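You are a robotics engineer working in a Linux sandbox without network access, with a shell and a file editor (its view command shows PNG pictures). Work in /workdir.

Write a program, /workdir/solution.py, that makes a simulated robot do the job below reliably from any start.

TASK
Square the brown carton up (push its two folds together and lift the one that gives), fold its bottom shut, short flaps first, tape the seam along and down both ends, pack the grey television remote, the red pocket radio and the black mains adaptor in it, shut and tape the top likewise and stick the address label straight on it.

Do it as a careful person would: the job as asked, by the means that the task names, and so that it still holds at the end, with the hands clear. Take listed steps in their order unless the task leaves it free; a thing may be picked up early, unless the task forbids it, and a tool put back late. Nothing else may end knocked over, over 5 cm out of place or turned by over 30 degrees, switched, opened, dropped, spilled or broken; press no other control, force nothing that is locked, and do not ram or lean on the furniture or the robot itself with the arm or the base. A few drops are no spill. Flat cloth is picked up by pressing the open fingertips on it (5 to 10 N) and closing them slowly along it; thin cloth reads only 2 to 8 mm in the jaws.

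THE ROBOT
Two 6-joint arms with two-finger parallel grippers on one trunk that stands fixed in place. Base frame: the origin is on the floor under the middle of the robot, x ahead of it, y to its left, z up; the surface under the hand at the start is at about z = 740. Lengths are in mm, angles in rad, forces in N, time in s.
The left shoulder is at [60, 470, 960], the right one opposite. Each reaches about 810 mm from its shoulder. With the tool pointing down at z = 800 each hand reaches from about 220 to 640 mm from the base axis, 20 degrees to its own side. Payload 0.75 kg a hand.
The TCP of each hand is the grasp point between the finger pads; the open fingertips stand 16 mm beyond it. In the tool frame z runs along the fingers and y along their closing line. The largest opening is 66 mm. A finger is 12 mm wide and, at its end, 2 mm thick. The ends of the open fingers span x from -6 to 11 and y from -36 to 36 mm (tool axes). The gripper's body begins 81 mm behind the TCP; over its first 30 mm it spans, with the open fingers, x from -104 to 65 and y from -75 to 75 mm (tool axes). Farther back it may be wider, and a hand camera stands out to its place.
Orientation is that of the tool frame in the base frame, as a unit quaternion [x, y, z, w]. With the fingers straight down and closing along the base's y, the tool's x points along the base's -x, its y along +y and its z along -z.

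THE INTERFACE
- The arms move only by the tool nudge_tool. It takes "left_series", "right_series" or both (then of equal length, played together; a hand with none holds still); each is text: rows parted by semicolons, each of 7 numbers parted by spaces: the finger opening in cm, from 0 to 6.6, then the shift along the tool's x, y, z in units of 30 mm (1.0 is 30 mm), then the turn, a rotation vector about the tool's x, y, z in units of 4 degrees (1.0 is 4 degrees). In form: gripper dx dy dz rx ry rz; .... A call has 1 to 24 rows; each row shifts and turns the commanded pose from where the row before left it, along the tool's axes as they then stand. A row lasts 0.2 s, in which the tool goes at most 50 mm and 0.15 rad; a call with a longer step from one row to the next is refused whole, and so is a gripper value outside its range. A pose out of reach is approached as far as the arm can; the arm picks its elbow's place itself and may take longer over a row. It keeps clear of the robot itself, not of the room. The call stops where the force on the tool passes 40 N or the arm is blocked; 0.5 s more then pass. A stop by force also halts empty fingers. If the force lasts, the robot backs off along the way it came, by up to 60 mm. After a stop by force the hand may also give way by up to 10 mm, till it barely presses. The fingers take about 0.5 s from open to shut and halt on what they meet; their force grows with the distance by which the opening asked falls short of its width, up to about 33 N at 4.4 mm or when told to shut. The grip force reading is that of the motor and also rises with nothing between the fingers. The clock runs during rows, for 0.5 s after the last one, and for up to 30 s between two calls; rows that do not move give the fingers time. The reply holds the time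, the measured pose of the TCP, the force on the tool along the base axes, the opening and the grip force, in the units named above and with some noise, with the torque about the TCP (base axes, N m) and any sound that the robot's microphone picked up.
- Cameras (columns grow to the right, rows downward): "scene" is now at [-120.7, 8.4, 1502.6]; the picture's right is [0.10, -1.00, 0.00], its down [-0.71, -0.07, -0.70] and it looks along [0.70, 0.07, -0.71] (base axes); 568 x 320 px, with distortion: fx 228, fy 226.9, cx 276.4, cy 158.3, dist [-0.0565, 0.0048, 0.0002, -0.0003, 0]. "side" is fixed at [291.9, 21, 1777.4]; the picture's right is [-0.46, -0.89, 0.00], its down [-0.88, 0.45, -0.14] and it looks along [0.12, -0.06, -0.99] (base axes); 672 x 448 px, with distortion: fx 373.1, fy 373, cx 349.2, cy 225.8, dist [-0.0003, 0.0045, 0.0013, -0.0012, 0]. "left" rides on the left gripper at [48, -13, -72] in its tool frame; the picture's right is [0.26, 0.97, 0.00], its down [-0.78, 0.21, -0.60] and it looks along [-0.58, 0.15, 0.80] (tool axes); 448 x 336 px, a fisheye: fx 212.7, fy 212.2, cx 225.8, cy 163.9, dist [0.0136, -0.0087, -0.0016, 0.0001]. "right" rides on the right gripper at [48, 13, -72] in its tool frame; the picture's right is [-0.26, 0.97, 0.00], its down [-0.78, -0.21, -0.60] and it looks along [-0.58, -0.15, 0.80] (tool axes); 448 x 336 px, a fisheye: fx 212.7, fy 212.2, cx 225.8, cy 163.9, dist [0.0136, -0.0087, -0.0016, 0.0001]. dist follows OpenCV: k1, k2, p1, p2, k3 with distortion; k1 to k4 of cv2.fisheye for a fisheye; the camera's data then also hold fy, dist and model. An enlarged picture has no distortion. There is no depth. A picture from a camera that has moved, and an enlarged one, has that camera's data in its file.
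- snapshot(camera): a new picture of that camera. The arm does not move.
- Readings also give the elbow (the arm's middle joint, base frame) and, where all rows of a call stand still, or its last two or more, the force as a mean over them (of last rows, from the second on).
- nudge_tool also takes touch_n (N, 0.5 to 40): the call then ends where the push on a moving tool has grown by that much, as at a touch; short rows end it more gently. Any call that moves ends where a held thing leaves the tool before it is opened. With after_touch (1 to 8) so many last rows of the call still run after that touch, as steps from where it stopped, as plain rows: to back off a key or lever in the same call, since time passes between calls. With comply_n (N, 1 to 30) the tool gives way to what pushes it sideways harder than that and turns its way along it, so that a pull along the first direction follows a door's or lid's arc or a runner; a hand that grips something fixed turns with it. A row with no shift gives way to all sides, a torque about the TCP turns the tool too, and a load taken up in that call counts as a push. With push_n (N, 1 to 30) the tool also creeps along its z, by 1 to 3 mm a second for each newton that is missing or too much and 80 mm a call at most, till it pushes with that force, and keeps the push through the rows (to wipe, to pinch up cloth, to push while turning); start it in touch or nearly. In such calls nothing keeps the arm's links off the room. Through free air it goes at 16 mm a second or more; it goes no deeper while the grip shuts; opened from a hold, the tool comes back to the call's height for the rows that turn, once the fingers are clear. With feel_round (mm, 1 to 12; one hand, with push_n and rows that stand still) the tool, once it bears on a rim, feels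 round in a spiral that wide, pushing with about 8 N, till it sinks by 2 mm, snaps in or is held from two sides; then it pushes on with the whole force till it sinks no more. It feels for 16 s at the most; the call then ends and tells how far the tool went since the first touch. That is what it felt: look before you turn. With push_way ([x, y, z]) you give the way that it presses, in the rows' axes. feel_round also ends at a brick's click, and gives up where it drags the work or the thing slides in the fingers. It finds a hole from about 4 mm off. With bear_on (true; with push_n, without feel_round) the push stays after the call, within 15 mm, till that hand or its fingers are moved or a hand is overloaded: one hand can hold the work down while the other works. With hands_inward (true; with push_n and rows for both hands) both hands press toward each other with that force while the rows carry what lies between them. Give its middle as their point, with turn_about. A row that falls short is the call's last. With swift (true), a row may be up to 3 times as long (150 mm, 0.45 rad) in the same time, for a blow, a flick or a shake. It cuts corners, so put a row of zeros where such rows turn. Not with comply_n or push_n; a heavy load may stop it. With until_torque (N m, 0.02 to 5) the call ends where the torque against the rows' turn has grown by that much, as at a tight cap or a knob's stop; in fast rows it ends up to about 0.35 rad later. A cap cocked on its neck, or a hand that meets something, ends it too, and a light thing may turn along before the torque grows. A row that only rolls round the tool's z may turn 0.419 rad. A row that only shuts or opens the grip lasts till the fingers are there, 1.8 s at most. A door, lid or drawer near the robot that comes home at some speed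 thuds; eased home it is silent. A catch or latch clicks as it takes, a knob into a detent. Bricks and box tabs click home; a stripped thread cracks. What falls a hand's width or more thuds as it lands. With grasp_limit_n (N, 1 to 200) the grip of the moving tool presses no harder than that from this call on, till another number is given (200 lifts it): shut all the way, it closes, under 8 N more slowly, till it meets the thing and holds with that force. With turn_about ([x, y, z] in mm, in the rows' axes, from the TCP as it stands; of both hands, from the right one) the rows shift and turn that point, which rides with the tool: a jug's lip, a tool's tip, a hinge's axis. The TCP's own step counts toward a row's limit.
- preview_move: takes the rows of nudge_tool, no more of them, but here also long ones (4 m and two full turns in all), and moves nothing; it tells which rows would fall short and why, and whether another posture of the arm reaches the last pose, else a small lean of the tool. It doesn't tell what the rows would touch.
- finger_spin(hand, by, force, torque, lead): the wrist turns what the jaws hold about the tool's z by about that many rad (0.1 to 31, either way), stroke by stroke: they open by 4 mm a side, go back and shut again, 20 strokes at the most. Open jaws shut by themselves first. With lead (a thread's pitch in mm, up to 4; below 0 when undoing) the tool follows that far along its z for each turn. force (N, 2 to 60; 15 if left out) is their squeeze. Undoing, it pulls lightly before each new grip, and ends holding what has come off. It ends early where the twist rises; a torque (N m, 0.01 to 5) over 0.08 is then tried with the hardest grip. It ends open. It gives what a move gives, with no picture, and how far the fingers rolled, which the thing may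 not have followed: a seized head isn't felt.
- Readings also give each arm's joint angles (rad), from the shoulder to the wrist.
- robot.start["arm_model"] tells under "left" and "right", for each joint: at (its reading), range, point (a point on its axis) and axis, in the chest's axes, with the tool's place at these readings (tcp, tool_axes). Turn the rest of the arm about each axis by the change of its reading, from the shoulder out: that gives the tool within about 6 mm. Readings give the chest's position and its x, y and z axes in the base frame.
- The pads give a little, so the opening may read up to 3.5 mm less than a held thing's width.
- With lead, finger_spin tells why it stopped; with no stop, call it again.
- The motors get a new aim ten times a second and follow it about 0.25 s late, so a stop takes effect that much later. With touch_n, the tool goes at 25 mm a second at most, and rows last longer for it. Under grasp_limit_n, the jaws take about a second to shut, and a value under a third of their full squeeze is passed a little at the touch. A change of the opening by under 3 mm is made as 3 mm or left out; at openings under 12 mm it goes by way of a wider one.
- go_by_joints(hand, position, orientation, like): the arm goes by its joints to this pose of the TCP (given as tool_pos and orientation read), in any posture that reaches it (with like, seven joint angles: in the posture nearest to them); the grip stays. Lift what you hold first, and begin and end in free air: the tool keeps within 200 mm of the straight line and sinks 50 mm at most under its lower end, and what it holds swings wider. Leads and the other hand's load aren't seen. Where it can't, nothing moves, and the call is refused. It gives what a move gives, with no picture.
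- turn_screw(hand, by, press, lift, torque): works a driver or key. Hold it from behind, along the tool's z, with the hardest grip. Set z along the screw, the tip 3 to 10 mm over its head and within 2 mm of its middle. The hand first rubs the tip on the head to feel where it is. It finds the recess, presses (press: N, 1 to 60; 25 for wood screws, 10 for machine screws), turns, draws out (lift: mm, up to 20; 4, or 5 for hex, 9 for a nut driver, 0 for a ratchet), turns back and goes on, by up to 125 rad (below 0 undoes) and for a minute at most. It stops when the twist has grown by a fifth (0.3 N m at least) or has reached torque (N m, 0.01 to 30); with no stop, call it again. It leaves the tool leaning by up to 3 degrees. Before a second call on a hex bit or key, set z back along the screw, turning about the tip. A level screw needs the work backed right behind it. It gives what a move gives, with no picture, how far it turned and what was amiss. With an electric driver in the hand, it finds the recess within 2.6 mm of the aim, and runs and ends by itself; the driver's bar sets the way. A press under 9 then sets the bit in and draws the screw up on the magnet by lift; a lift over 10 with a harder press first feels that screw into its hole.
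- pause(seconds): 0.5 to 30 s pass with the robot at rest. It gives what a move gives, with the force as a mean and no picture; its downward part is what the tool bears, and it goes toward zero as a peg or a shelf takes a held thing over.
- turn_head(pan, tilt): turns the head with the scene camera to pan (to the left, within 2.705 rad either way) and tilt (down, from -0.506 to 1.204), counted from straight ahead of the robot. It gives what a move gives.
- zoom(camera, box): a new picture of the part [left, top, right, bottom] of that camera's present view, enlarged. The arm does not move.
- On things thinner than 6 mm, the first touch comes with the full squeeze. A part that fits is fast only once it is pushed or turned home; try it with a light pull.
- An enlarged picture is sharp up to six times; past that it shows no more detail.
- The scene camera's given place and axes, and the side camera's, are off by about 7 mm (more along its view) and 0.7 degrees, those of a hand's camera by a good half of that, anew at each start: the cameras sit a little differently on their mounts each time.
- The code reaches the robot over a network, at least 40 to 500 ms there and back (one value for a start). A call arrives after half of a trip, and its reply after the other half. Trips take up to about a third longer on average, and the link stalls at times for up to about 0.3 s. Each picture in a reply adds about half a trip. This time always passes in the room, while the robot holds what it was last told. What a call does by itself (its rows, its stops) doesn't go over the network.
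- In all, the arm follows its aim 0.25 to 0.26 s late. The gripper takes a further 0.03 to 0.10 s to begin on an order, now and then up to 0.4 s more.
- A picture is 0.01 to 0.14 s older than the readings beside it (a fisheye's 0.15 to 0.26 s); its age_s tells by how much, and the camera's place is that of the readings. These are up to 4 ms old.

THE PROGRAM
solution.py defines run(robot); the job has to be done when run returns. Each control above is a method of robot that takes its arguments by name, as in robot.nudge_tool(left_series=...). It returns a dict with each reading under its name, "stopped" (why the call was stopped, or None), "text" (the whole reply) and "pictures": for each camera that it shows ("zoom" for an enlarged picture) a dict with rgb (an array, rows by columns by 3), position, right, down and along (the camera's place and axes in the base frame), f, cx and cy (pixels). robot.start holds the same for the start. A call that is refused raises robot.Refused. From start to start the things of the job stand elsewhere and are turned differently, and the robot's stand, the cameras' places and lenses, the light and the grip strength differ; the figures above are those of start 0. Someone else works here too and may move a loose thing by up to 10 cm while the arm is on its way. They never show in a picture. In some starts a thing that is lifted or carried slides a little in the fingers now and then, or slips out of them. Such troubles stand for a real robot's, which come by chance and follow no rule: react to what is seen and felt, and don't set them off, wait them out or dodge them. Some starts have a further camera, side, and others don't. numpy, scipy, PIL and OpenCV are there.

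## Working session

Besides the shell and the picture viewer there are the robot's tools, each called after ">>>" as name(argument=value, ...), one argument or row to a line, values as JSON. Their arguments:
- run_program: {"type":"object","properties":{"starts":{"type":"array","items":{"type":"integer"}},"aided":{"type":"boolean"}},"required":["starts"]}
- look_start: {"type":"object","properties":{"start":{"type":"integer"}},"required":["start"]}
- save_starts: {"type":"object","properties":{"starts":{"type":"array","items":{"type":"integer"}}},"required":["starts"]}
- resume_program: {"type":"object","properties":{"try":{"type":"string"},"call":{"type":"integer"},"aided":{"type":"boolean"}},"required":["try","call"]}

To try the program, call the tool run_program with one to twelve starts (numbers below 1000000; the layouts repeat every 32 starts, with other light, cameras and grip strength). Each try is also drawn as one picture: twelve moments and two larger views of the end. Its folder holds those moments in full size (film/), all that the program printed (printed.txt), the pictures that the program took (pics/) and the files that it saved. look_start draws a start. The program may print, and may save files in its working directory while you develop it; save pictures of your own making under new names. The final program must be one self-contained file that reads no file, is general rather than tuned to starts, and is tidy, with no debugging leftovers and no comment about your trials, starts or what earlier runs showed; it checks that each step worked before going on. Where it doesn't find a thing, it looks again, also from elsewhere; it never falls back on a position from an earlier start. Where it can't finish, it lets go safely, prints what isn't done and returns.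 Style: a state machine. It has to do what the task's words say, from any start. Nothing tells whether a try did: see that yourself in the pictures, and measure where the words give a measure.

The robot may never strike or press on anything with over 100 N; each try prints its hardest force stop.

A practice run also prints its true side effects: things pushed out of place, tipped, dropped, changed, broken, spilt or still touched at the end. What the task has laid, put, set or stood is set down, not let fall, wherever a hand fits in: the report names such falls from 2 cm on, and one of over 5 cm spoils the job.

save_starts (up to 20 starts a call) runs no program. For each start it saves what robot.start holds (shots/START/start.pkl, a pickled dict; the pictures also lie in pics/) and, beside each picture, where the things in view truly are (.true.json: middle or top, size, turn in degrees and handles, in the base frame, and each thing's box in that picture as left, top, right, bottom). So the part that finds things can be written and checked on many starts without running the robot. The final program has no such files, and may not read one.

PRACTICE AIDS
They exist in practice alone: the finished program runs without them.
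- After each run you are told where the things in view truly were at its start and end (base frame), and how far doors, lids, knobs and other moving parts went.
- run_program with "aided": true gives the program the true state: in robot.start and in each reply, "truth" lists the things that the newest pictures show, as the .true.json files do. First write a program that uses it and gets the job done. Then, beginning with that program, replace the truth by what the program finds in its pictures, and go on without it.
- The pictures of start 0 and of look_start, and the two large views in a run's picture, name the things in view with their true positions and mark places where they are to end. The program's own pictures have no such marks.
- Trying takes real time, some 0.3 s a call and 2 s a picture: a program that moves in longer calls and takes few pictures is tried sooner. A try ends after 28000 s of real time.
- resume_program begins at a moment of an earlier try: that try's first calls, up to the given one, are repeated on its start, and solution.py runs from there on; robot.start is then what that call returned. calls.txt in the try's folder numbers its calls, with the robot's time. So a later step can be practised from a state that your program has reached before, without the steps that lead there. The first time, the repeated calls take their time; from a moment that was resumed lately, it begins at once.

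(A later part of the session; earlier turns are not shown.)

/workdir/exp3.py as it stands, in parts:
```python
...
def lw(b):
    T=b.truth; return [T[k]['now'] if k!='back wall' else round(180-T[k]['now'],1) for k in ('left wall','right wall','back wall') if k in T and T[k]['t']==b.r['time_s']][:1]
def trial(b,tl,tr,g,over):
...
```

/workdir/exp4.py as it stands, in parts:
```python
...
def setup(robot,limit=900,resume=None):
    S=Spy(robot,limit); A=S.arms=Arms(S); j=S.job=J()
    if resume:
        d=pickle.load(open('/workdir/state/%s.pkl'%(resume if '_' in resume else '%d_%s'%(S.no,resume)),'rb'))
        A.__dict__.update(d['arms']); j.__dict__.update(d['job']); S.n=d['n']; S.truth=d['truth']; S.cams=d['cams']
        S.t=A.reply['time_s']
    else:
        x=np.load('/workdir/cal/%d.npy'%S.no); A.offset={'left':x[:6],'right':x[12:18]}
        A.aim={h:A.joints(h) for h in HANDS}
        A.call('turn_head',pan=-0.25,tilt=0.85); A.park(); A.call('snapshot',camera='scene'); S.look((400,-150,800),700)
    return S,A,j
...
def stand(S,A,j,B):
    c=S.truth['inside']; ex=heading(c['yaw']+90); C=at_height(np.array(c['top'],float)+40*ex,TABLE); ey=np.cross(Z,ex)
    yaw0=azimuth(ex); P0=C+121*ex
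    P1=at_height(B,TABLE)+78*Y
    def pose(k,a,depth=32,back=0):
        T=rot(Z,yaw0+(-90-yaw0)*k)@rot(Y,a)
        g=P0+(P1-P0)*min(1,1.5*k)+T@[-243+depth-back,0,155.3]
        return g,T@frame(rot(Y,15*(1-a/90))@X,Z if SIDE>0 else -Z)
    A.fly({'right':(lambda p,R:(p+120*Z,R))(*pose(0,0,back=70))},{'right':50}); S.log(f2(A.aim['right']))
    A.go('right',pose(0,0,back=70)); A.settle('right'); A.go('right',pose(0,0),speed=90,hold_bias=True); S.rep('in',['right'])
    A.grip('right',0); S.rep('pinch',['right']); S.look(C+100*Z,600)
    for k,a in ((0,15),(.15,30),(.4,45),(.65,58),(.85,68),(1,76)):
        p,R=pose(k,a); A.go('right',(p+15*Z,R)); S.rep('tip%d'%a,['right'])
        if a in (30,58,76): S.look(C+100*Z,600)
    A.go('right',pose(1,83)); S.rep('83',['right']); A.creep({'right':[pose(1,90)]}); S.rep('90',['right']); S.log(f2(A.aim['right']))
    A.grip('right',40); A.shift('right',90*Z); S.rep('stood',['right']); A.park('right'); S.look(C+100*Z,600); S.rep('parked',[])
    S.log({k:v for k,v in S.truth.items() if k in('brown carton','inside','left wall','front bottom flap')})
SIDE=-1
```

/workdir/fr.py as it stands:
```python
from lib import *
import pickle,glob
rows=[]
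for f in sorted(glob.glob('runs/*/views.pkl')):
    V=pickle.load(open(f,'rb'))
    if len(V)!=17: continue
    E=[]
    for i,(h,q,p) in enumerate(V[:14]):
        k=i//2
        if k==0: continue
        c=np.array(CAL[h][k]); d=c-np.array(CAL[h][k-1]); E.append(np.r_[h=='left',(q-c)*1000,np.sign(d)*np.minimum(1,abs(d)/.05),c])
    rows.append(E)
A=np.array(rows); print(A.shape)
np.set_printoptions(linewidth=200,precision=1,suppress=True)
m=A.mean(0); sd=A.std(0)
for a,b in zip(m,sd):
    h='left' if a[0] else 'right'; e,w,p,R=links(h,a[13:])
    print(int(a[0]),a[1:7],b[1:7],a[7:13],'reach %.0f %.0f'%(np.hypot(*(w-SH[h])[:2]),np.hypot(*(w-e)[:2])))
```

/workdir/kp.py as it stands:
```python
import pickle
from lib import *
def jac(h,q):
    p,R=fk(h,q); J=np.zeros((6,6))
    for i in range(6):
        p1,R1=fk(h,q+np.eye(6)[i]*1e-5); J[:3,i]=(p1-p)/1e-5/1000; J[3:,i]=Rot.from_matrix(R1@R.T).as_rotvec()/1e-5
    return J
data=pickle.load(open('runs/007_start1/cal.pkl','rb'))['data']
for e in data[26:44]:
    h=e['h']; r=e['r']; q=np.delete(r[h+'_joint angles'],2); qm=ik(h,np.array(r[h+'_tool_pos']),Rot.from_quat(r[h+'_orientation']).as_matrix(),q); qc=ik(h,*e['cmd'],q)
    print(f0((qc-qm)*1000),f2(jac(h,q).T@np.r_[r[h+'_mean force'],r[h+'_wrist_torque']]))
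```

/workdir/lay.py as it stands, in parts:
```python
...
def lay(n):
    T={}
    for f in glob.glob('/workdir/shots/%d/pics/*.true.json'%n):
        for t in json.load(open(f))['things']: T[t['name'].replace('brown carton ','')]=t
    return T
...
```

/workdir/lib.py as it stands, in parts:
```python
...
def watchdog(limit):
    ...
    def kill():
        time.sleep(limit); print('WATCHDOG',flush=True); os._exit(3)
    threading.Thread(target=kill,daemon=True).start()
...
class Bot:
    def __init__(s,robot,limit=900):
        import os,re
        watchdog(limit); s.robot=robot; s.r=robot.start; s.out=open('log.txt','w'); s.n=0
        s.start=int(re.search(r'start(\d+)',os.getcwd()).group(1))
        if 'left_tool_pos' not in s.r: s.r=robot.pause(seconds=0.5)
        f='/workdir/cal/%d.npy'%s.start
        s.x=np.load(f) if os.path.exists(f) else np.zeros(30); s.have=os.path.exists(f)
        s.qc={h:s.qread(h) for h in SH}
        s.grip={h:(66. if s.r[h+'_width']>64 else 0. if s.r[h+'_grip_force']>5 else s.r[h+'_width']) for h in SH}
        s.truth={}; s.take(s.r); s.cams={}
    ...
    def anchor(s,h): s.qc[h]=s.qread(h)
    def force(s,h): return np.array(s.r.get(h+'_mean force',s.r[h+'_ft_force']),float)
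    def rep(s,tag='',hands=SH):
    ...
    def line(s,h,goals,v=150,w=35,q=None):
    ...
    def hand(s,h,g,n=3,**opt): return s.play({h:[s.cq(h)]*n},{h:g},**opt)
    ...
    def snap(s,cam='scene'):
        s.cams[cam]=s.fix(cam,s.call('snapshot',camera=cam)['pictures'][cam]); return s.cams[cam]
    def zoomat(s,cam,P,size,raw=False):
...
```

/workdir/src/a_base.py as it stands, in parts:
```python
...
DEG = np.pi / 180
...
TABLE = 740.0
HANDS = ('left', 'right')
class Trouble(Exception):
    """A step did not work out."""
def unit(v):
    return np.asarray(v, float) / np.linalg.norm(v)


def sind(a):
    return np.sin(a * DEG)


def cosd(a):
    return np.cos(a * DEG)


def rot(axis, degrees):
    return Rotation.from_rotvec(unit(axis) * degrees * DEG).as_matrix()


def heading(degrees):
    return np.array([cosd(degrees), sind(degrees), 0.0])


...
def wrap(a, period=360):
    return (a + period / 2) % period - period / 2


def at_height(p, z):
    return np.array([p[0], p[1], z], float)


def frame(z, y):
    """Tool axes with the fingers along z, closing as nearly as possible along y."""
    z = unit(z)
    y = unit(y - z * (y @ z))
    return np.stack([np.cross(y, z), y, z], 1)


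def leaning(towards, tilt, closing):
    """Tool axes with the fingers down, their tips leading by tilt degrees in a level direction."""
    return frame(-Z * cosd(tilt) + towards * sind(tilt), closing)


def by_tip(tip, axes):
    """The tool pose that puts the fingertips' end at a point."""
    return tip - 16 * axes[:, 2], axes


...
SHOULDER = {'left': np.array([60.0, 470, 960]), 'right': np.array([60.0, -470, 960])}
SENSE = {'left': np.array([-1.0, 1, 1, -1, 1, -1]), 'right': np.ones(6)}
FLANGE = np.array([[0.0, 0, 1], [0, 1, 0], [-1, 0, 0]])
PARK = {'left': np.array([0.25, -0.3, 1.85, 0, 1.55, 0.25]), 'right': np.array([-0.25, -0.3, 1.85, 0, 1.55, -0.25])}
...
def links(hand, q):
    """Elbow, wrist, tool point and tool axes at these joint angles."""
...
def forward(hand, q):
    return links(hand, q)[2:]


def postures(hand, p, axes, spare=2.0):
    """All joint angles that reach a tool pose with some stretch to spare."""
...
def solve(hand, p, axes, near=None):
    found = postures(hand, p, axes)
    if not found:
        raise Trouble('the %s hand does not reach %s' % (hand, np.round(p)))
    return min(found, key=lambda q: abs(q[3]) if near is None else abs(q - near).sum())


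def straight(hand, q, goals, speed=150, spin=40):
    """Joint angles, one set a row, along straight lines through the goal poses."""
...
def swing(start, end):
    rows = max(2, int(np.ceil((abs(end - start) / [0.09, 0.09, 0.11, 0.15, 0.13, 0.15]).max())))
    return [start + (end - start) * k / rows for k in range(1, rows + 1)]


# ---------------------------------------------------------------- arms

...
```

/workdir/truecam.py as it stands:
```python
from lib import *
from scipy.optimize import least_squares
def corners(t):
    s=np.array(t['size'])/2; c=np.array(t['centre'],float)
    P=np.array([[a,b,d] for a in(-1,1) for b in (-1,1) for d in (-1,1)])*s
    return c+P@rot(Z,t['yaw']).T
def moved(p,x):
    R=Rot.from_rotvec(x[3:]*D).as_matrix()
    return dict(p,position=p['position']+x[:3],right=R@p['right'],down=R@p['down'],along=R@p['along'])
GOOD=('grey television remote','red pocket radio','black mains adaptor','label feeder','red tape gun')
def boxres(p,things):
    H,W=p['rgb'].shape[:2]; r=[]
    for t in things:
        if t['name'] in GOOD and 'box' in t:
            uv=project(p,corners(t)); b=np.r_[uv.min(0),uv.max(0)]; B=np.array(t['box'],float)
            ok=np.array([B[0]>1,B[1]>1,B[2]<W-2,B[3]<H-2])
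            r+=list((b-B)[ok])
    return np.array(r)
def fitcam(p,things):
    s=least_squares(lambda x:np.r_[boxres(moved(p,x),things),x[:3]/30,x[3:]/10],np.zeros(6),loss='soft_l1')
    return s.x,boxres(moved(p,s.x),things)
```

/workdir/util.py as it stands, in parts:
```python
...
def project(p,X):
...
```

```bash
cd /workdir; mkdir -p old; mv ba*.py k?.py kp.py fr.py design.py exp?.py truecam.py fitlag*.py old/; cp src/a_base.py old/a_base_v1.py; cp dev.py old/dev_v1.py
python3 - <<'EOF'
s=open('src/a_base.py').read()
i=s.index('# ---------------------------------------------------------------- arms')
s=s[:i].rstrip()+'''


def lead(hand, q, way):
    """How far the motors' aim must be ahead of joints that turn this way, against friction and the arm's weight."""
    elbow, wrist, p = [(v - SHOULDER[hand])[:2] / 1000 for v in links(hand, q)[:3]]
    load = (0.5 * elbow + 0.9 * wrist + 0.6 * p) @ unit(wrist)
    friction = np.array([3.0, 10 + 9 * load, 8.0, 4.5, 4.0, 4.0])
    return (friction * way + [0, -5.6 - 22.3 * load, -3.7, 0, 0, 0]) / 1000


def tip_of(pose):
    return pose[0] + 16 * pose[1][:, 2]


# ---------------------------------------------------------------- arms

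class Arms:
    """Moves the arms in true coordinates, given the joints' offsets.

    aim is where a hand is meant to be and sent is what its motors were told. The two differ by the offsets, by the
    lead against friction and by a bias, which makes up for the error that is left or presses on something.
    """

    def __init__(self, robot):
        self.robot = robot
        self.reply = robot.start
        self.offset = {h: np.zeros(6) for h in HANDS}
        self.opening = dict.fromkeys(HANDS, 66.0)
        self.sent, self.aim, self.way, self.bias = {}, {}, {}, {}
        self.adrift = set()
        self.sounds = ''
        for h in HANDS:
            self.halted(h)

    def halted(self, hand):
        """Takes the readings for the motors' aim, which is not known exactly after a stop."""
        self.sent[hand], self.aim[hand] = self.read(hand), self.joints(hand)
        self.way[hand], self.bias[hand] = np.zeros(6), np.zeros(6)
        self.adrift.add(hand)

    def call(self, control, **arguments):
        try:
            reply = getattr(self.robot, control)(**arguments)
        except self.robot.Refused as refusal:
            raise Trouble('%s was refused: %s' % (control, refusal))
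        if 'left_tool_pos' in reply:
            self.reply = reply
        self.sounds += ''.join(line for line in reply['text'].splitlines() if line.startswith('heard'))
        return reply

    def heard(self, sound):
        """Whether this was heard since the last time of asking."""
        sounds, self.sounds = self.sounds, ''
        return sound in sounds

    def read(self, hand):
        return np.delete(np.array(self.reply[hand + '_joint angles'], float), 2)

    def joints(self, hand):
        return self.read(hand) + self.offset[hand]

    def pose(self, hand):
        return forward(hand, self.joints(hand))

    def tip(self, hand):
        return tip_of(self.pose(hand))

    def target(self, hand):
        return forward(hand, self.aim[hand])

    def width(self, hand):
        return self.reply[hand + '_width']

    def play(self, paths, grips=None, steady=False, bias=None):
        """Runs joint paths together. The bias fades to the given one, or to none, unless steady. False after a stop."""
        rows = max(map(len, paths.values()))
        told = {}
        for h, path in paths.items():
            final = self.bias[h] if steady else (bias or {}).get(h, np.zeros(6))
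            told[h] = [self.sent[h]]
            for i in range(rows):
                q = path[min(i, len(path) - 1)]
                self.way[h] = np.clip(self.way[h] + (q - self.aim[h]) / 0.004, -1, 1)
                self.aim[h] = q
                fade = min(1, (i + 1) / min(rows, 3))
                told[h].append(q - self.offset[h] + lead(h, q, self.way[h]) + self.bias[h] + (final - self.bias[h]) * fade)
            self.bias[h] = final
        self.opening.update(grips or {})
        steps = []
        for i in range(rows):
            parts = 1
            for h, q in told.items():
                (p0, a0), (p1, a1) = forward(h, q[i]), forward(h, q[i + 1])
                parts = max(parts, int(np.ceil(max(np.linalg.norm(p1 - p0) / 47, abs(q[i + 1] - q[i]).max() / 0.2,
                                                   Rotation.from_matrix(a0.T @ a1).magnitude() / 0.145))))
            steps += [{h: q[i] + (q[i + 1] - q[i]) * k / parts for h, q in told.items()} for k in range(1, parts + 1)]
        for first in range(0, len(steps), 24):
            batch = steps[first:first + 24]
            series = {h + '_series': self.series(h, [step[h] for step in batch]) for h in paths}
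            if self.call('nudge_tool', **series)['stopped']:
                for h in paths:
                    self.halted(h)
                return False
            self.sent.update(batch[-1])
        return True

    def series(self, hand, path):
        p, axes = forward(hand, self.sent[hand])
        rows = []
        for q in path:
            p1, axes1 = forward(hand, q)
            step = np.r_[axes.T @ (p1 - p) / 30, Rotation.from_matrix(axes.T @ axes1).as_rotvec() / DEG / 4]
            rows.append('%.2f ' % (self.opening[hand] / 10) + ' '.join('%.5f' % v for v in step))
            p, axes = p1, axes1
        return ';'.join(rows)

    def move(self, goals, grips=None, speed=150, spin=35, **options):
        """Straight lines through {hand: poses}. Lists of equal length keep in step."""
        legs = {h: [] for h in goals}
        for i in range(max(map(len, goals.values()))):
            leg = {h: straight(h, legs[h][-1] if legs[h] else self.aim[h], [g[min(i, len(g) - 1)]], speed, spin)
                   for h, g in goals.items()}
            rows = max(map(len, leg.values()))
            for h, path in leg.items():
                known = np.array([legs[h][-1] if legs[h] else self.aim[h]] + path)
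                when = np.arange(1, rows + 1) / rows * len(path)
                legs[h] += list(np.stack([np.interp(when, np.arange(len(known)), column) for column in known.T], 1))
        return self.play(legs, grips, **options)

    def go(self, hand, *goals, grip=None, **options):
        return self.move({hand: goals}, None if grip is None else {hand: grip}, **options)

    def shift(self, hand, by, **options):
        p, axes = self.target(hand)
        return self.go(hand, (p + by, axes), **options)

    def fly(self, goals, grips=None):
        """Joint moves through free air to {hand: pose}."""
        return self.play({h: swing(self.aim[h], solve(h, *pose)) for h, pose in goals.items()}, grips)

    def creep(self, goals, grips=None, speed=60):
        """Goes from where the hands really are through {hand: poses}, so that the error so far is made up for."""
        for h in goals:
            self.aim[h] = self.joints(h)
            self.bias[h] = self.sent[h] - self.read(h) - lead(h, self.aim[h], self.way[h])
        return self.move(goals, grips, speed=speed, steady=True)

    def settle(self, *hands, within=2.0, tries=2):
        wanted = {h: self.target(h) for h in hands}
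        for _ in range(tries):
            off = {h: [pose] for h, pose in wanted.items() if np.linalg.norm(self.pose(h)[0] - pose[0]) > within}
            if not off or not self.creep(off):
                return

    def press(self, forces):
        """Leans on what the fingertips touch with about {hand: force in N}, for as long as the moves are steady."""
        bias = {}
        for h, force in forces.items():
            q = self.aim[h] = self.joints(h)
            torque = np.array([(tip_of(forward(h, q + step)) - self.tip(h)) @ force for step in np.eye(6) / 1000])
            self.way[h] = np.clip(self.way[h] + torque, -1, 1)
            bias[h] = torque / STIFFNESS
        return self.play({h: [self.aim[h]] * 3 for h in forces}, bias=bias)

    def grip(self, hand, opening, rows=3):
        return self.play({hand: [self.aim[hand]] * rows}, {hand: opening}, steady=True)

    def park(self, *hands):
        """Swings open hands out of the way. A move to a given pose then makes the motors' aim known again."""
        hands = hands or HANDS
        self.play({h: swing(self.aim[h], PARK[h]) for h in hands}, dict.fromkeys(hands, 66))
        for h in self.adrift.intersection(hands):
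            sent = PARK[h] - self.offset[h]
            p, axes = forward(h, sent)
            self.call('go_by_joints', hand=h, position=p.tolist(), orientation=Rotation.from_matrix(axes).as_quat().tolist(),
                      like=np.insert(sent, 2, 0).tolist())
            self.halted(h)
            self.sent[h], self.aim[h] = sent, PARK[h]
            self.adrift.remove(h)
'''
s=s.replace("FLANGE = np","STIFFNESS = np.array([250.0, 250, 300, 150, 150, 150])\nFLANGE = np")
open('src/a_base.py','w').write(s)
EOF
cat > src/b_things.py <<'EOF'


# ---------------------------------------------------------------- the things of the job

HALF_LONG, HALF_WIDE = 113.5, 78.5
CARD, WALL, FLAP = 3.5, 92.0, 75.5
ITEMS = {'remote': (150, 44, 20), 'radio': (105, 56, 28), 'adaptor': (76, 46, 30)}
GUN_GRIP = np.array([-188.0, 34, -10])
GUN_TO_TOOL = np.diag([-1.0, 1, -1])
ROLLER = 12.0


class Place:
    """A level frame: its origin, u along the thing and away from the robot, v to the left."""

    def __init__(self, origin, yaw):
        self.origin = np.array(origin, float)
        self.yaw = yaw
        self.u, self.v = heading(yaw), heading(yaw + 90)

    def at(self, along=0.0, across=0.0, up=0.0):
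        return self.origin + along * self.u + across * self.v + up * Z

    def local(self, p):
        return np.array([self.u, self.v, Z]) @ (p - self.origin)


def holding_gun(roller, axes):
    """The tool pose for a pose of the gun, whose axes run to its nose, to its roll and along its roller."""
    return roller + axes @ GUN_GRIP, axes @ GUN_TO_TOOL


def gun_axes(travel, lean):
    """The gun nose down, with the nose leading by lean degrees along the way that it travels."""
    nose, roll = travel * sind(lean) - Z * cosd(lean), -travel * cosd(lean) - Z * sind(lean)
    return np.stack([nose, roll, np.cross(nose, roll)], 1)
EOF
cat > src/e_job.py <<'EOF'


# ---------------------------------------------------------------- the job

class Job:
    """The state machine. Each state is a method that does one step, checks it and names the next state."""

    def __init__(self, robot):
        self.arms = Arms(robot)
        self.eyes = Eyes(self.arms)
        self.state = 'survey'
        self.upright = False
        self.packed = []
        self.site = self.box = self.gun = None

    def rim(self):
        """The height of the upper long flaps' hinges."""
        return TABLE + WALL + (CARD if self.upright else FLAP)

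    def find_box(self):
        self.box = self.eyes.box(self.rim())
        return self.box

    def survey(self):
        self.eyes.calibrate()
        self.arms.park()
        feeder = self.eyes.feeder()
        self.site = Place([feeder.origin[0] - 280, -180, TABLE], -15)
        return 'square'

    def square(self):
        """The left hand backs one fold. The right pushes the other, lifts it and leads it over, past upright."""
        arms, flat = self.arms, self.eyes.flat()
        pusher = leaning(flat.v, 11, flat.v)

        def left(across, up, tilt):
            return by_tip(flat.at(0, 110 + across, up), leaning(-flat.v, tilt, -flat.u))

        def right(across, up):
            return by_tip(flat.at(0, across - 260, up), pusher)

        def arc(angle, up=0):
            return right((160.5 if angle < 70 else 163.5) - 140 * cosd(angle), 140.5 * sind(angle) + up)

        arms.fly({'left': left(12, 60, 14), 'right': right(-2, 60)}, {'left': 40, 'right': 21})
        arms.move({'left': [left(12, 12, 14)], 'right': [right(-2, 14)]}, speed=80)
        arms.creep({'left': [left(12, -2, 14)], 'right': [right(-2, 1)]})
        arms.go('right', right(22, 1), right(30, 9), right(30, 31), right(32, 41), speed=40, steady=True)
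        rise = ((25, 20, 0), (40, 28, 1), (55, 34, 3), (68, 38, 8), (78, 42, 16), (88, 46, 24), (96, 48, 28))
        arms.move({'right': [arc(angle) for angle, _, _ in rise],
                   'left': [left(12 - 0.15 * up, 2 + up, tilt) for _, tilt, up in rise]}, speed=70)
        arms.go('right', arc(96, -5))
        arms.go('left', left(82, 80, 48), left(150, 180, 35))
        arms.go('right', *[arc(angle) for angle in (100, 110, 120, 130)], speed=70)
        arms.call('pause', seconds=7)
        arms.go('right', *[arc(angle, 8) for angle in (120, 110, 100, 90, 80)], speed=60)
        arms.shift('right', 100 * Z - 10 * flat.v)
        arms.park()
        return 'stand'

    def stand(self):
        """Takes the lying tube by its upper bottom flap and stands it on its top flaps."""
        arms, tube = self.arms, self.eyes.tube()
        pivot, goal = tube.at(121), self.site.at(0, HALF_WIDE)

        def pose(part, tip, back=0):
            axes = rot(Z, tube.yaw + (self.site.yaw - 90 - tube.yaw) * part) @ rot(Y, tip)
            p = pivot + (goal - pivot) * min(1, 1.5 * part) + axes @ [-211 - back, 0, 155.3]
            return p, axes @ frame(rot(Y, 15 - tip / 6) @ X, -Z)

        def raised(pose, by):
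            return pose[0] + by * Z, pose[1]

        arms.fly({'right': raised(pose(0, 0, 70), 120)}, {'right': 50})
        arms.go('right', pose(0, 0, 70))
        arms.creep({'right': [pose(0, 0)]}, speed=90)
        arms.grip('right', 0)
        arms.go('right', *[raised(pose(*step), 8) for step in ((0, 15), (0.15, 30), (0.4, 45), (0.65, 58), (0.85, 68), (1, 76))])
        arms.go('right', pose(1, 83))
        arms.creep({'right': [pose(1, 90)]})
        arms.grip('right', 40)
        arms.shift('right', 90 * Z)
        arms.park('right')
        return 'fold_short'

    def fold_short(self):
        for end in (-1, 1):
            self.crease_short(self.find_box(), end)
            self.arms.park('right')
        return 'fold_long'

    def crease_short(self, box, end):
        """Turns a short flap in by pinching it, lays it flat and then overbends it, so that it stays down."""
        arms, out = self.arms, end * box.u
        lean = 0.12 if end > 0 else 0
        hinge = box.at(110 * end, 8 + 70 * lean, -4.5)

        def axes(tilt):
            return frame(out * sind(tilt) - Z * cosd(tilt) + lean * box.v, -box.u)

        def on_flap(angle, radius, tilt, opening, up=0):
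            face = hinge + radius * (Z * cosd(angle) - out * sind(angle)) + CARD * (out * cosd(angle) + Z * sind(angle))
            return by_tip(face - opening / 2 * (out * cosd(tilt) + Z * sind(tilt)) + up * Z, axes(tilt))

        def over(inward, up):
            return by_tip(hinge - inward * out + up * Z, axes(0))

        def creep(*poses, grip=None):
            arms.creep({'right': poses}, None if grip is None else {'right': grip})

        arms.fly({'right': over(0, 100)}, {'right': 50})
        creep(over(-2, 52))
        arms.grip('right', 0)
        creep(*[on_flap(angle, 52, angle, CARD, -1) for angle in (8, 16, 25)])
        creep(*[on_flap(angle, 52, angle, CARD, -2) for angle in (33, 41, 50)])
        creep(on_flap(53, 52, 42, 24, -2), grip=24)
        creep(on_flap(60, 52, 30, 45, -2), grip=45)
        creep(on_flap(70, 50, 0, 45))
        creep(on_flap(85, 48, 0, 45), on_flap(105, 46, 0, 45))
        arms.go('right', over(60, 30), over(45, 80), over(10, 80), grip=52)
        arms.go('right', over(10, 10), speed=90)
        depth, opening = (20, 32) if self.upright else (23, 21)
        creep(over(12, -depth))
        arms.go('right', over(opening / 2 - 2.5, -depth), grip=opening, steady=True)
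        arms.call('pause', seconds=3.5)
        arms.grip('right', 44)
        arms.go('right', over(14, 100))

    def beside_flap(self, box, hand, angle, off=0.0, radius=55):
        """The pose with a fingertip on the outer face of a long flap, or off it."""
        side = 1 if hand == 'left' else -1
        tip = box.at(0, side * (75 - radius * sind(angle) + (9.5 + off) * cosd(angle)), radius * cosd(angle) + CARD * sind(angle))
        if hand == 'right':
            return by_tip(tip, leaning(box.v, 35, box.u))
        axes = self.holder(box)
        return by_tip(tip - 30 * axes[:, 1] - 20 * box.u, axes)

    @staticmethod
    def holder(box):
        """The left hand's axes for work on the carton's lid."""
        towards = heading(box.yaw - 55)
        return leaning(towards, 40, np.cross(towards, Z))

    def fold_long(self):
        """Both hands fold the long flaps at once. The left then holds them down, a finger on each."""
        arms, box = self.arms, self.find_box()

        def both(*steps):
            return {h: [self.beside_flap(box, h, *step) for step in steps] for h in HANDS}

        first = -40 if self.upright else 0
        clear = {h: poses[0] for h, poses in both((first, 35)).items()}
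        arms.fly({h: (p + 50 * Z, axes) for h, (p, axes) in clear.items()}, {'left': 60, 'right': 50})
        arms.move(both((first, 35), (first, 12)))
        for angle in range(first + 20, 81, 20):
            arms.creep(both((angle - 10,), (angle,)), speed=70)
        arms.creep({'left': [self.beside_flap(box, 'left', 82)], 'right': [self.beside_flap(box, 'right', 94)]})
        arms.creep({'left': [by_tip(box.at(-70, 0, 12), self.holder(box))]})
        arms.creep({'left': [by_tip(box.at(-70, 0, 5), self.holder(box))]})
        arms.press({'left': -14 * Z})
        arms.shift('right', 60 * Z - 40 * box.v)
        arms.park('right')
        return 'take_gun'

    def gun_way(self):
        """Tool poses from the gun lying in its place to the gun hanging nose down just over the table."""
        poses = []
        for part in np.linspace(0, 1, 13):
            axes = rot(Z, self.gun.yaw + (-95 - self.gun.yaw) * part) @ rot(Y, 90 * part)
            roller = self.gun.origin + (np.array([self.site.origin[0] + 55, -440, 0]) - self.gun.origin) * part
            height = TABLE + 30 * cosd(90 * part) + ROLLER * sind(90 * part) + 8 * min(1, 4 * part)
            poses.append(holding_gun(at_height(roller, height), axes))
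        return poses

    def take_gun(self):
        arms = self.arms
        self.gun = self.eyes.gun()
        way = self.gun_way()
        p, axes = way[0]
        arms.fly({'right': (p + 90 * Z, axes)}, {'right': 66})
        arms.shift('right', -60 * Z)
        arms.creep({'right': [way[0]]})
        arms.grip('right', 0, rows=4)
        arms.go('right', *way[1:])
        arms.shift('right', 220 * Z)
        return 'tape'

    def roller(self):
        p, axes = self.arms.pose('right')
        return p - axes @ GUN_TO_TOOL @ GUN_GRIP

    def tape(self):
        """Rolls the tape up the far end, along the seam and down the near end, and cuts it there."""
        arms, box = self.arms, self.find_box()
        lid = Place(box.at(up=CARD), box.yaw)

        def gun(along, up, lean):
            return holding_gun(lid.at(along, 0, up), gun_axes(-lid.u, lean))

        def roll(*steps):
            arms.go('right', *[gun(*step) for step in steps], speed=50, spin=25, steady=True)

        def bear(step, index, sign, depth):
            """Pushes on till the roller is held back by depth, and gives the coordinate that does that."""
            step = list(step)
            for _ in range(3):
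                roll(step)
                missing = depth - sign * (step[index] - lid.local(self.roller())[2 * index])
                if missing < 2:
                    break
                step[index] += sign * missing
            return step[index]

        out = HALF_LONG + ROLLER
        arms.go('right', gun(out + 28, 70, 18), gun(out + 22, -40, 18))
        arms.creep({'right': [gun(out + 10, -54, 18)]})
        arms.settle('right')
        far = bear((out - 8, -54, 18), 0, -1, 5)
        roll((far, -8, 18), (far, 0, 18), (HALF_LONG - 8, 2, 18))
        top = bear((HALF_LONG - 25, 2, 18), 1, -1, 7)
        roll((60, top, 18), (40, top, 12))
        axes = self.holder(box)
        arms.shift('left', 45 * Z)
        arms.go('left', by_tip(lid.at(25, 58, 45), axes), by_tip(lid.at(25, 58, 14), axes), grip=20)
        arms.creep({'left': [by_tip(lid.at(25, 58, 2), axes)]})
        arms.press({'left': -16 * Z})
        roll((-10, top, -10), (-50, top, -30), (-80, top, -45), (5 - HALF_LONG, top, -50))
        level = lid.local(self.roller())[2]
        for beyond in (8, 16, 24):
            roll((-HALF_LONG - beyond, top - 3, -55))
            if lid.local(self.roller())[2] < level - 7:
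                break
        arms.creep({'right': [gun(lid.local(self.roller())[0] + 2, -10, -58)]})
        near = bear((12 - out, -14, -58), 0, 1, 6)
        roll((near, -60, -58))
        arms.heard('snap')
        for lean, back in ((-48, 0), (-40, 0), (-33, 3), (-26, 6)):
            roll((near - back, -60, lean))
            if arms.heard('snap'):
                break
        arms.shift('right', -30 * lid.u, speed=50)
        arms.shift('right', 110 * Z)
        arms.shift('left', 70 * Z)
        arms.park('left')
        return 'return_gun'

    def return_gun(self):
        arms = self.arms
        way = self.gun_way()[::-1]
        p, axes = way[0]
        arms.go('right', (p + (self.rim() + 50 - TABLE) * Z, axes))
        arms.go('right', (p + 15 * Z, axes))
        arms.creep({'right': way[:1]})
        arms.go('right', *way[1:], steady=True)
        arms.grip('right', 66, rows=4)
        arms.shift('right', 90 * Z)
        arms.park('right')
        return 'label' if self.upright else 'turn_over'

    def turn_over(self):
        """The hands press the long walls between them, lift the carton, roll it over and set it down."""
        arms, box = self.arms, self.find_box()
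        middle = box.at(up=-70)
        goal = at_height(self.site.origin, 2 * TABLE + FLAP + WALL + CARD - middle[2])

        def hands(*steps):
            poses = {h: [] for h in HANDS}
            for part, up, off in steps:
                turned = rot(Z, box.yaw + (self.site.yaw - box.yaw) * part) @ rot(Y, 180 * part)
                for h, side in (('left', 1), ('right', -1)):
                    tilt = 60 + 60 * part
                    tip = middle + (goal - middle) * part + up * Z + side * (HALF_WIDE + off + 6 * abs(cosd(tilt))) * turned[:, 1]
                    poses[h].append(by_tip(tip, turned @ leaning(-side * Y, tilt, -side * X)))
            return poses

        arms.fly({h: poses[0] for h, poses in hands((0, 110, 50)).items()}, dict.fromkeys(HANDS, 50))
        arms.move(hands((0, 0, 25)))
        arms.creep(hands((0, 0, 8)))
        arms.move(hands((0, 0, -7)), speed=30, steady=True)
        arms.move(hands((0, 60, -7), *[(part, 75 + 25 * part, -7) for part in np.linspace(0, 1, 13)], (1, 15, -7)), speed=100, spin=30, steady=True)
        arms.move(hands((1, -3, -7)), speed=40, steady=True)
        arms.move(hands((1, -3, 25)), speed=60)
        arms.move(hands((1, 130, 50)))
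        arms.park()
        self.upright = True
        return 'spread'

    def spread(self):
        """Bends the long flaps outward, which makes room for the hand."""
        arms, box = self.arms, self.find_box()

        def both(*steps):
            return {h: [self.beside_flap(box, h, *step) for step in steps] for h in HANDS}

        inside = {h: poses[0] for h, poses in both((0, -38)).items()}
        arms.fly({h: (p + 60 * Z, axes) for h, (p, axes) in inside.items()}, {'left': 60, 'right': 50})
        arms.move(both((0, -38)))
        arms.move(both((-15, -22), (-30, -22), (-45, -22, 50), (-60, -30, 45)), speed=60)
        arms.call('pause', seconds=2)
        arms.move({h: [(arms.target(h)[0] + 110 * Z, arms.target(h)[1])] for h in HANDS})
        arms.park()
        return 'pack'

    def lift_item(self, hand, name, item, tilt=0):
        arms = self.arms
        axes = leaning(item.u, tilt, item.v)
        arms.fly({hand: by_tip(item.at(up=120), axes)}, {hand: 66})
        arms.go(hand, by_tip(item.at(up=45), axes))
        arms.creep({hand: [by_tip(item.at(up=7), axes)]})
        arms.grip(hand, 0, rows=4)
        if abs(arms.width(hand) + 1.5 - ITEMS[name][1]) > 6:
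            raise Trouble('the %s is not in the jaws' % name)

    def pack(self):
        arms = self.arms
        items = {name: self.eyes.item(name) for name in ITEMS if name not in self.packed}
        if not items:
            return 'fold_short'
        name = min(items, key=lambda n: np.linalg.norm(items[n].origin - SHOULDER['right']))
        item, box = items[name], self.find_box()
        along, across, tilt = {'remote': (0, 38, 10), 'radio': (-42, -33, 0), 'adaptor': (55, -33, 25)}[name]
        if not postures('right', *by_tip(item.at(up=7), leaning(item.u, tilt, item.v)), spare=15):
            self.lift_item('left', name, item)
            relay = Place([self.site.origin[0] - 30, 10, TABLE], 0)
            axes = leaning(X, 0, Y)
            arms.shift('left', 50 * Z)
            arms.go('left', by_tip(relay.at(up=57), axes), by_tip(relay.at(up=17), axes))
            arms.creep({'left': [by_tip(relay.at(up=6), axes)]})
            arms.grip('left', 66)
            arms.shift('left', 100 * Z)
            arms.park('left')
            return 'pack'
        self.lift_item('right', name, item, tilt)
        floor = Place(at_height(box.origin, TABLE + 2 * CARD), box.yaw)
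        axes = rot(box.u, 15 * np.sign(across)) @ leaning(box.u, tilt, box.v)
        arms.go('right', by_tip(item.at(up=70), leaning(item.u, tilt, item.v)), by_tip(item.at(-20, -45, 200), leaning(item.u, tilt, item.v)),
                by_tip(floor.at(along * 0.7, across * 0.6, 195), axes))
        arms.go('right', by_tip(floor.at(along, across * 0.8, 90), axes), by_tip(floor.at(along, across, 35), axes), speed=90)
        arms.creep({'right': [by_tip(floor.at(along, across, 12), axes)]}, speed=40)
        arms.grip('right', min(66, ITEMS[name][1] + 12))
        arms.go('right', by_tip(floor.at(along, across * 0.8, 60), axes), by_tip(floor.at(along * 0.7, across * 0.6, 195), axes))
        arms.park('right')
        self.packed.append(name)
        return 'pack'

    def label(self):
        return 'done'
EOF
cat > dev.py <<'EOF'
"""Dev harness: loads src/*.py into one namespace, adds logging, truth and stage snapshots."""
import os,re,sys,glob,pickle,threading,time,traceback,types
_m=types.ModuleType('job'); sys.modules['job']=_m; NS=_m.__dict__
for f in sorted(glob.glob('/workdir/src/*.py')): exec(compile(open(f).read(),f,'exec'),NS)
globals().update({k:v for k,v in NS.items() if not k.startswith('__')})
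import util
def f0(v): return '['+' '.join('%.0f'%x for x in np.ravel(v))+']'
def f1(v): return '['+' '.join('%.1f'%x for x in np.ravel(v))+']'
def f2(v): return '['+' '.join('%.2f'%x for x in np.ravel(v))+']'
def watchdog(limit):
    def kill(): time.sleep(limit); print('WATCHDOG',flush=True); os._exit(3)
    threading.Thread(target=kill,daemon=True).start()
class Spy:
    """Wraps the robot: counts calls, keeps the truth, logs."""
    def __init__(s,robot,limit):
        watchdog(limit); s.r=robot; s.start=robot.start; s.Refused=robot.Refused; s.n=0; s.out=open('log.txt','w'); s.truth={}; s.t=robot.start.get('time_s',0)
        s.no=int(re.search(r'start(\d+)',os.getcwd()).group(1)); s.take(robot.start); s.cams={}; s.job=None; s.watch={}; s.last=''
    def log(s,*a): print(*a,file=s.out,flush=True)
    def take(s,r):
        s.t=r.get('time_s',s.t)
        for t in r.get('truth') or []: s.truth[t['name'].replace('brown carton ','')]=dict(t,t=s.t)
        return r
    def __getattr__(s,name):
        def f(**k):
            s.n+=1; r=s.take(getattr(s.r,name)(**k))
            e=[l for l in r['text'].split('\n') if l.startswith('heard')]
            if r.get('stopped'): e.append('STOP '+str(r['stopped'])[:90])
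            if e: s.log('     #%d '%s.n+' / '.join(e)[:200])
            return r
        return f
    def rep(s,tag,hands=('left','right'),box=True):
        a=s.job.arms; t='#%d %s'%(s.n,tag)
        for h in hands:
            p,R=a.pose(h); c,C=a.target(h); tip=p+16*R[:,2]
            if s.job.state=='tape' and h=='right': tip=s.job.box.local(s.job.roller())-[0,0,3.5]
            t+=' |%s%s e%s F%s w%.0f'%(h[0].upper(),f0(tip),f0(p-c),f0(a.reply[h+'_ft_force']),a.width(h))
        b=s.box() if box else ''
        s.log(t+(b if b!=s.last else '')); s.last=b
    def dump(s):
        cams={k:dict(v,rgb=np.zeros(v['rgb'].shape[:2]+(0,))) for k,v in s.cams.items()}
        j=s.job; d=dict(arms={k:v for k,v in j.arms.__dict__.items() if k!='robot'},job={k:v for k,v in j.__dict__.items() if k not in('arms','eyes')},
            eyes={k:v for k,v in j.eyes.__dict__.items() if k not in('arms','S')},n=s.n,truth=s.truth,cams=cams)
        d['arms']['reply']={k:v for k,v in j.arms.reply.items() if k!='pictures'}
        pickle.dump(d,open('/workdir/state/%s_%d.pkl'%(os.path.basename(os.getcwd()),s.n),'wb'))
    def box(s):
        T=s.truth; t=' ||'; new=lambda n:n in T and T[n]['t']==s.t
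        if new('inside'): t+=' in%s y%.0f'%(f0(T['inside']['top']),wrap(T['inside']['yaw'],180))
        elif new('brown carton'): c=T['brown carton']; t+=' C%s y%.0f'%(f0(c['centre']),c['yaw'])
        if new('brown carton') and T['brown carton']['tilt']!=90: t+=' t%s'%T['brown carton']['tilt']
        for n in ('left wall','right wall','back wall'):
            if new(n): t+=' sq%.0f'%(T[n]['now'] if n[0]!='b' else 180-T[n]['now']); break
        for n in sorted(T):
            if 'flap' in n and 'brown' not in n and new(n) and abs(T[n]['now'])>1.5 and abs(T[n]['now']-90)>1.5: t+=' %s%.0f'%(''.join(w[0] for w in n.split()[:2]),T[n]['now'])
        return t
    def look(s,P,size,cam='side'):
        try:
            if cam not in s.cams: s.cams[cam]=s.snapshot(camera=cam)['pictures'][cam]
        except s.Refused: return s.look(P,size,'scene')
        p=s.cams[cam]; uv=util.project(p,P)[0]; hw=size/2*p['f']/((np.asarray(P)-p['position'])@p['along'])
        H,W=p['rgb'].shape[:2]; hw=min(hw,W/2); hh=hw*H/W
        u=np.clip(uv[0],hw,W-hw); v=np.clip(uv[1],hh,H-hh)
        s.zoom(camera=cam,box=[max(0,int(u-hw)),max(0,int(v-hh)),min(W,int(u+hw)),min(H,int(v+hh))])
_play=Arms.play
def play(self,paths,*a,**k):
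    r=_play(self,paths,*a,**k); S=self.robot
    fr=[f for f in traceback.extract_stack() if f.filename.endswith('job.py')]
    fr=[f for f in fr if f.name not in('creep','roll','bear')] or fr
    tag='%s:%d'%(fr[-1].name,fr[-1].lineno) if fr else '?'
    S.rep(tag,list(paths))
    w=S.watch.get(S.job.state)
    if w: S.look(self.tip(list(paths)[-1]) if len(w)>2 else S.job.site.at(up=100),*w[:2])
    return r
Arms.play=play
NAMES={'remote':'grey television remote','radio':'red pocket radio','adaptor':'black mains adaptor'}
class TrueEyes:
    def __init__(s,arms): s.arms=arms; s.S=arms.robot
    def see(s): s.arms.call('snapshot',camera='scene'); return s.S.truth
    def calibrate(s):
        x=np.load('/workdir/cal/%d.npy'%s.S.no); A=s.arms; A.offset={'left':x[:6],'right':x[12:18]}
        for h in HANDS: A.halted(h)
        A.call('turn_head',pan=-0.25,tilt=0.85)
    def feeder(s): t=s.see()['label feeder']; return Place(t['centre'],t['yaw']+90)
    def label(s): t=s.see()['address label']; return Place(t['centre'],t['yaw']+90)
    def flat(s): c=s.see()['inside']; y=c['yaw']+90; return Place(at_height(np.array(c['top'])+40*heading(y),TABLE),y)
    tube=flat
    def box(s,rim): c=s.see()['inside']; return Place(at_height(c['top'],rim),wrap(c['yaw'],180))
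    def gun(s): t=s.see()['red tape gun']; return Place(np.array(t['centre'])+rot(Z,t['yaw'])@[140,-51,1],t['yaw'])
    def item(s,name): t=s.see()[NAMES[name]]; return Place(at_height(t['centre'],TABLE),wrap(t['yaw']+90,180))
def drive(robot,limit=1200,resume=None,until=(),watch={},true=True,state=None,end=None):
    S=Spy(robot,limit); S.watch=watch
    if true: NS['Eyes']=TrueEyes
    j=S.job=Job(S)
    if resume:
        d=pickle.load(open('/workdir/state/%03d_start%d_%d.pkl'%(resume[0],S.no,resume[1]),'rb'))
        j.arms.__dict__.update(d['arms']); j.__dict__.update(d['job']); j.eyes.__dict__.update(d['eyes']); S.n=d['n']; S.truth=d['truth']; S.cams=d['cams']; S.t=j.arms.reply['time_s']
    if state: j.state=state
    try:
        for _ in range(60):
            S.dump(); S.log('== %s call %d t %.0f'%(j.state,S.n,S.t))
            if j.state=='done' or j.state in until: break
            j.state=getattr(j,j.state)()
            if j.site is not None: S.look(j.site.at(up=80),600)
        if end: end(S,j)
    except Exception: S.log(''.join(l for l in traceback.format_exc().split('\n') if 'e_job' in l or not l.startswith(' '))[-500:])
    return S,j
EOF
cat > solution.py <<'EOF'
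import sys; sys.path.insert(0,'/workdir')
from dev import *
def run(robot):
    drive(robot,1100)
EOF
cat > dry.py <<'EOF'
"""Kinematic dry run of the job with ideal arms, for each layout."""
from dev import *
import json
Arms.play=sys.modules['dev']._play
class R:
    class Refused(Exception): pass
    def __init__(s,n):
        s.start=pickle.load(open('shots/%d/start.pkl'%n,'rb')); s.t=0
class DryArms(Arms):
    def play(s,paths,grips=None,**k):
        for h,p in paths.items(): s.aim[h]=p[-1]; s.sent[h]=p[-1]
        s.opening.update(grips or {}); s.robot.t+=.2*max(map(len,paths.values()))+.9; return True
    def read(s,h): return s.aim[h] if h in s.aim else PARK[h]
    def call(s,*a,**k): return {}
    def width(s,h): return s.w
class DryEyes:
    def __init__(s,arms): s.arms=arms; s.moved=set()
    def calibrate(s): pass
    def feeder(s): return Place(s.T.get('label feeder',{'centre':[s.T['inside']['top'][0]+250,-100,777]})['centre'],0)
    def flat(s): c=s.T['inside']; y=c['yaw']+90; return Place(at_height(np.array(c['top'])+40*heading(y),TABLE),y)
    def tube(s): f=s.flat(); return Place(f.at(0,-30),f.yaw)
    def box(s,rim): return Place(at_height(s.job.site.origin,rim),s.job.site.yaw)
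    def gun(s): t=s.T.get('red tape gun',{'centre':[455,-510,769],'yaw':10}); return Place(np.array(t['centre'])+rot(Z,t['yaw'])@[140,-51,1],t['yaw'])
    def item(s,name): t=s.T[NAMES[name]]; return Place(at_height(t['centre'],TABLE),wrap(t['yaw']+90,180))
NS['Arms']=DryArms; NS['Eyes']=DryEyes
for n in map(int,sys.argv[1:]):
    r=R(n); j=Job(r); j.eyes.job=j; j.eyes.T={}
    for f in glob.glob('shots/%d/pics/*.true.json'%n):
        d=json.load(open(f))
        for t in (d if isinstance(d,list) else d['things']): j.eyes.T[t['name'].replace('brown carton ','')]=t
    out=[]
    for st,up in [('survey',0),('square',0),('stand',0),('fold_short',0),('fold_long',0),('take_gun',0),('tape',0),('return_gun',0),('turn_over',0),('spread',1),('fold_short',1),('fold_long',1),('take_gun',1),('tape',1),('return_gun',1)]:
        j.upright=bool(up)
        try: getattr(j,st)()
        except Trouble as e:
            out.append('%s%d:%d %s'%(st,up,[f.lineno for f in traceback.extract_tb(sys.exc_info()[2]) if 'job' in f.filename][-1],e)); j.arms.aim=dict(PARK)
    print(n,int(r.t),out)
EOF
python3 dry.py 13 0 22 29
```

```text
13 342 ['fold_long0:158 the left hand does not reach [ 314. -150.  932.]', 'tape0:201 the right wrist cannot follow to [ 155. -111. 1039.]', 'turn_over0:280 the left wrist cannot follow to [395. -94. 916.]', 'fold_long1:158 the left hand does not reach [ 304. -152.  860.]', 'tape1:201 the right wrist cannot follow to [ 155. -111.  967.]']
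0 343 ['fold_long0:158 the left hand does not reach [ 305. -141.  931.]', 'tape0:201 the right wrist cannot follow to [ 145. -121. 1049.]', 'turn_over0:280 the left wrist cannot follow to [345. -94. 916.]', 'fold_long1:158 the left hand does not reach [ 305. -141.  859.]', 'tape1:201 the right wrist cannot follow to [ 145. -121.  977.]']
22 343 ['fold_long0:158 the left hand does not reach [ 312. -145.  931.]', 'tape0:201 the right wrist cannot follow to [ 132. -111. 1039.]', 'turn_over0:280 the left wrist cannot follow to [372. -94. 916.]', 'fold_long1:158 the left hand does not reach [ 301. -148.  860.]', 'tape1:201 the right wrist cannot follow to [ 132. -111.  967.]']
29 342 ['fold_long0:158 the left hand does not reach [ 314. -150.  932.]', 'tape0:201 the right wrist cannot follow to [ 155. -111. 1039.]', 'turn_over0:280 the left wrist cannot follow to [395. -94. 916.]', 'fold_long1:158 the left hand does not reach [ 304. -152.  860.]', 'tape1:201 the right wrist cannot follow to [ 155. -111.  967.]']mv: cannot stat 'kp.py': No such file or directory
```

```bash
cd /workdir; cat > t.py <<'EOF'
from dev import *
def follow(h,poses):
    best=None
    for q in postures(h,*poses[0]):
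        try: P=np.array([q]+straight(h,q,poses[1:]))
        except Trouble: continue
        m=min((P-LIMITS[:,0]).min(),(LIMITS[:,1]-P).min()); st=abs(np.diff(P,axis=0)).max(); d=min(np.linalg.norm(links(h,x)[1]-SHOULDER[h]) for x in P)
        yield q,P,m,st,d
print('turn')
for h,side in (('left',1),('right',-1)):
  for roll in (1,-1):
    for cl in (1,-1):
        poses=[]
        for part in np.linspace(0,1,13):
            T=rot(Z,-10)@rot(Y,180*part*roll); tilt=60+60*part
            poses.append(by_tip(np.array([375,-180,915])+side*78*T[:,1],T@leaning(-side*Y,tilt,cl*X)))
        for q,P,m,st,d in follow(h,poses): print(h,roll,cl,'camup' if poses[0][1][2,0]>0 else 'camdown',f2(q),f2(P[-1]),'%.2f %.2f'%(m,st))
print('tape')
for tilt in (0,20,28):
  for B in ((335,-130),(335,-180),(375,-180),(365,-215),(425,-180)):
    t=''
    for yaw in (5,0,-5,-10,-15,-20,-25):
        r=[]
        for rim in (911,839):
            lid=Place([B[0],B[1],rim],yaw); poses=[]
            for a,up,l in ((150,70,18),(120,-54,18),(110,5,18),(40,5,12),(-10,5,-10),(-80,5,-45),(-135,0,-55),(-120,-14,-58),(-120,-60,-58),(-125,-60,-26),(-150,-60,-35),(-150,50,-35)):
                p,R=holding_gun(lid.at(a,0,up),gun_axes(-lid.u,l)); poses.append((p,R@rot(Y,tilt)))
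            o=[(m,d) for q,P,m,st,d in follow('right',poses) if q[4]>0]; r.append(o[0] if o else (-1,0))
        t+='  %d:%.2f/%.0f'%(yaw,min(x[0] for x in r),min(x[1] for x in r))
    print(tilt,B,t)
EOF
python3 t.py
```

```text
turn
left 1 1 camdown [0.82 0.77 1.18 1.20 0.84 -1.62] [0.82 0.77 1.18 1.20 0.84 1.52] 0.25 0.27
left 1 -1 camup [0.82 0.77 1.18 -1.95 -0.84 -1.62] [0.82 0.77 1.18 -1.95 -0.84 1.52] 0.25 0.27
left -1 1 camdown [0.82 0.77 1.18 -1.95 -0.84 1.52] [0.82 0.77 1.18 -1.95 -0.84 -1.62] 0.25 0.27
left -1 -1 camup [0.82 0.77 1.18 1.20 0.84 1.52] [0.82 0.77 1.18 1.20 0.84 -1.62] 0.25 0.27
right 1 1 camup [0.11 0.07 2.39 -1.73 -1.00 -2.33] [0.11 0.07 2.39 -1.73 -1.00 0.81] 0.30 0.23
right 1 -1 camdown [0.11 0.07 2.39 1.42 1.00 -2.33] [0.11 0.07 2.39 1.42 1.00 0.81] 0.53 0.23
right -1 1 camup [0.11 0.07 2.39 1.42 1.00 0.81] [0.11 0.07 2.39 1.42 1.00 -2.33] 0.53 0.23
right -1 -1 camdown [0.11 0.07 2.39 -1.73 -1.00 0.81] [0.11 0.07 2.39 -1.73 -1.00 -2.33] 0.30 0.23
tape
0 (335, -130)   5:0.19/130  0:-1.00/0  -5:-1.00/0  -10:-1.00/0  -15:-1.00/0  -20:-1.00/0  -25:-1.00/0
0 (335, -180)   5:0.03/82  0:-1.00/0  -5:-1.00/0  -10:-1.00/0  -15:-1.00/0  -20:-1.00/0  -25:-1.00/0
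0 (375, -180)   5:-1.00/0  0:0.13/111  -5:0.06/129  -10:-1.00/0  -15:-1.00/0  -20:-1.00/0  -25:-1.00/0
0 (365, -215)   5:-1.00/0  0:0.01/76  -5:0.05/93  -10:-1.00/0  -15:-1.00/0  -20:-1.00/0  -25:-1.00/0
0 (425, -180)   5:-1.00/0  0:-1.00/0  -5:-1.00/0  -10:0.17/164  -15:-1.00/0  -20:-1.00/0  -25:-1.00/0
20 (335, -130)   5:0.25/166  0:0.30/175  -5:0.33/189  -10:0.18/205  -15:0.04/222  -20:-1.00/0  -25:-1.00/0
20 (335, -180)   5:0.17/125  0:0.19/130  -5:0.19/142  -10:0.21/156  -15:0.06/174  -20:-1.00/0  -25:-1.00/0
20 (375, -180)   5:0.18/153  0:0.24/153  -5:0.28/159  -10:0.29/171  -15:0.28/186  -20:0.11/203  -25:-1.00/0
20 (365, -215)   5:0.18/125  0:0.17/122  -5:0.18/126  -10:0.18/135  -15:0.19/150  -20:0.11/166  -25:-1.00/0
20 (425, -180)   5:-1.00/0  0:-1.00/0  -5:0.14/191  -10:0.21/197  -15:0.27/208  -20:0.32/223  -25:0.17/239
28 (335, -130)   5:0.19/188  0:0.18/195  -5:0.20/205  -10:0.22/218  -15:0.19/233  -20:0.06/247  -25:-1.00/0
28 (335, -180)   5:0.15/149  0:0.11/152  -5:0.08/160  -10:0.09/171  -15:0.12/185  -20:0.10/200  -25:-1.00/0
28 (375, -180)   5:0.14/178  0:0.18/177  -5:0.16/181  -10:0.16/189  -15:0.18/201  -20:0.21/214  -25:0.13/230
28 (365, -215)   5:0.18/150  0:0.16/147  -5:0.12/148  -10:0.08/155  -15:0.08/166  -20:0.10/178  -25:0.13/194
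28 (425, -180)   5:-1.00/0  0:0.03/215  -5:0.10/215  -10:0.16/219  -15:0.21/227  -20:0.26/239  -25:0.30/252
```

```bash
cd /workdir; python3 - <<'EOF'
import re
def sub(f,a,b,n=1):
    s=open(f).read(); assert a in s,a; open(f,'w').write(s.replace(a,b) if n==0 else s.replace(a,b,n))
sub('src/b_things.py','np.diag([-1.0, 1, -1])','np.diag([-1.0, 1, -1]) @ rot(Y, 22)')
sub('src/b_things.py','34, -10]','34, -7]')
f='src/e_job.py'
sub(f,'axes @ GUN_TO_TOOL @ GUN_GRIP','axes @ GUN_TO_TOOL.T @ GUN_GRIP')
sub(f,'rot(Y, 180 * part)','rot(Y, -180 * part)')
sub(f,'np.cross(towards, Z))','np.cross(Z, towards))')
sub(f,'tip - 30 * axes[:, 1]','tip + 30 * axes[:, 1]')
sub(f,'-180, TABLE], -15)','-175, TABLE], -10)')
EOF
cat > sub.py <<'EOF'
def sub(f,a,b,n=1):
    f={'j':'src/e_job.py','a':'src/a_base.py','b':'src/b_things.py','c':'src/c_vision.py','d':'src/d_eyes.py'}.get(f,f)
    s=open(f).read(); assert a in s,a; open(f,'w').write(s.replace(a,b) if n==0 else s.replace(a,b,n))
EOF
python3 dry.py 13 0 22 29 6 21
```

```text
13 439 []
0 438 []
22 439 []
29 438 []
6 374 ['square0:45 the left hand does not reach [521. -93. 816.]', 'stand0:78 the right wrist cannot follow to [ 496. -188.  988.]', 'tape0:243 the left hand does not reach [ 455. -113.  995.]', 'return_gun0:251 the right hand does not reach [ 403. -498. 1109.]']
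21 411 ['square0:45 the left hand does not reach [ 411. -155.  816.]']
```

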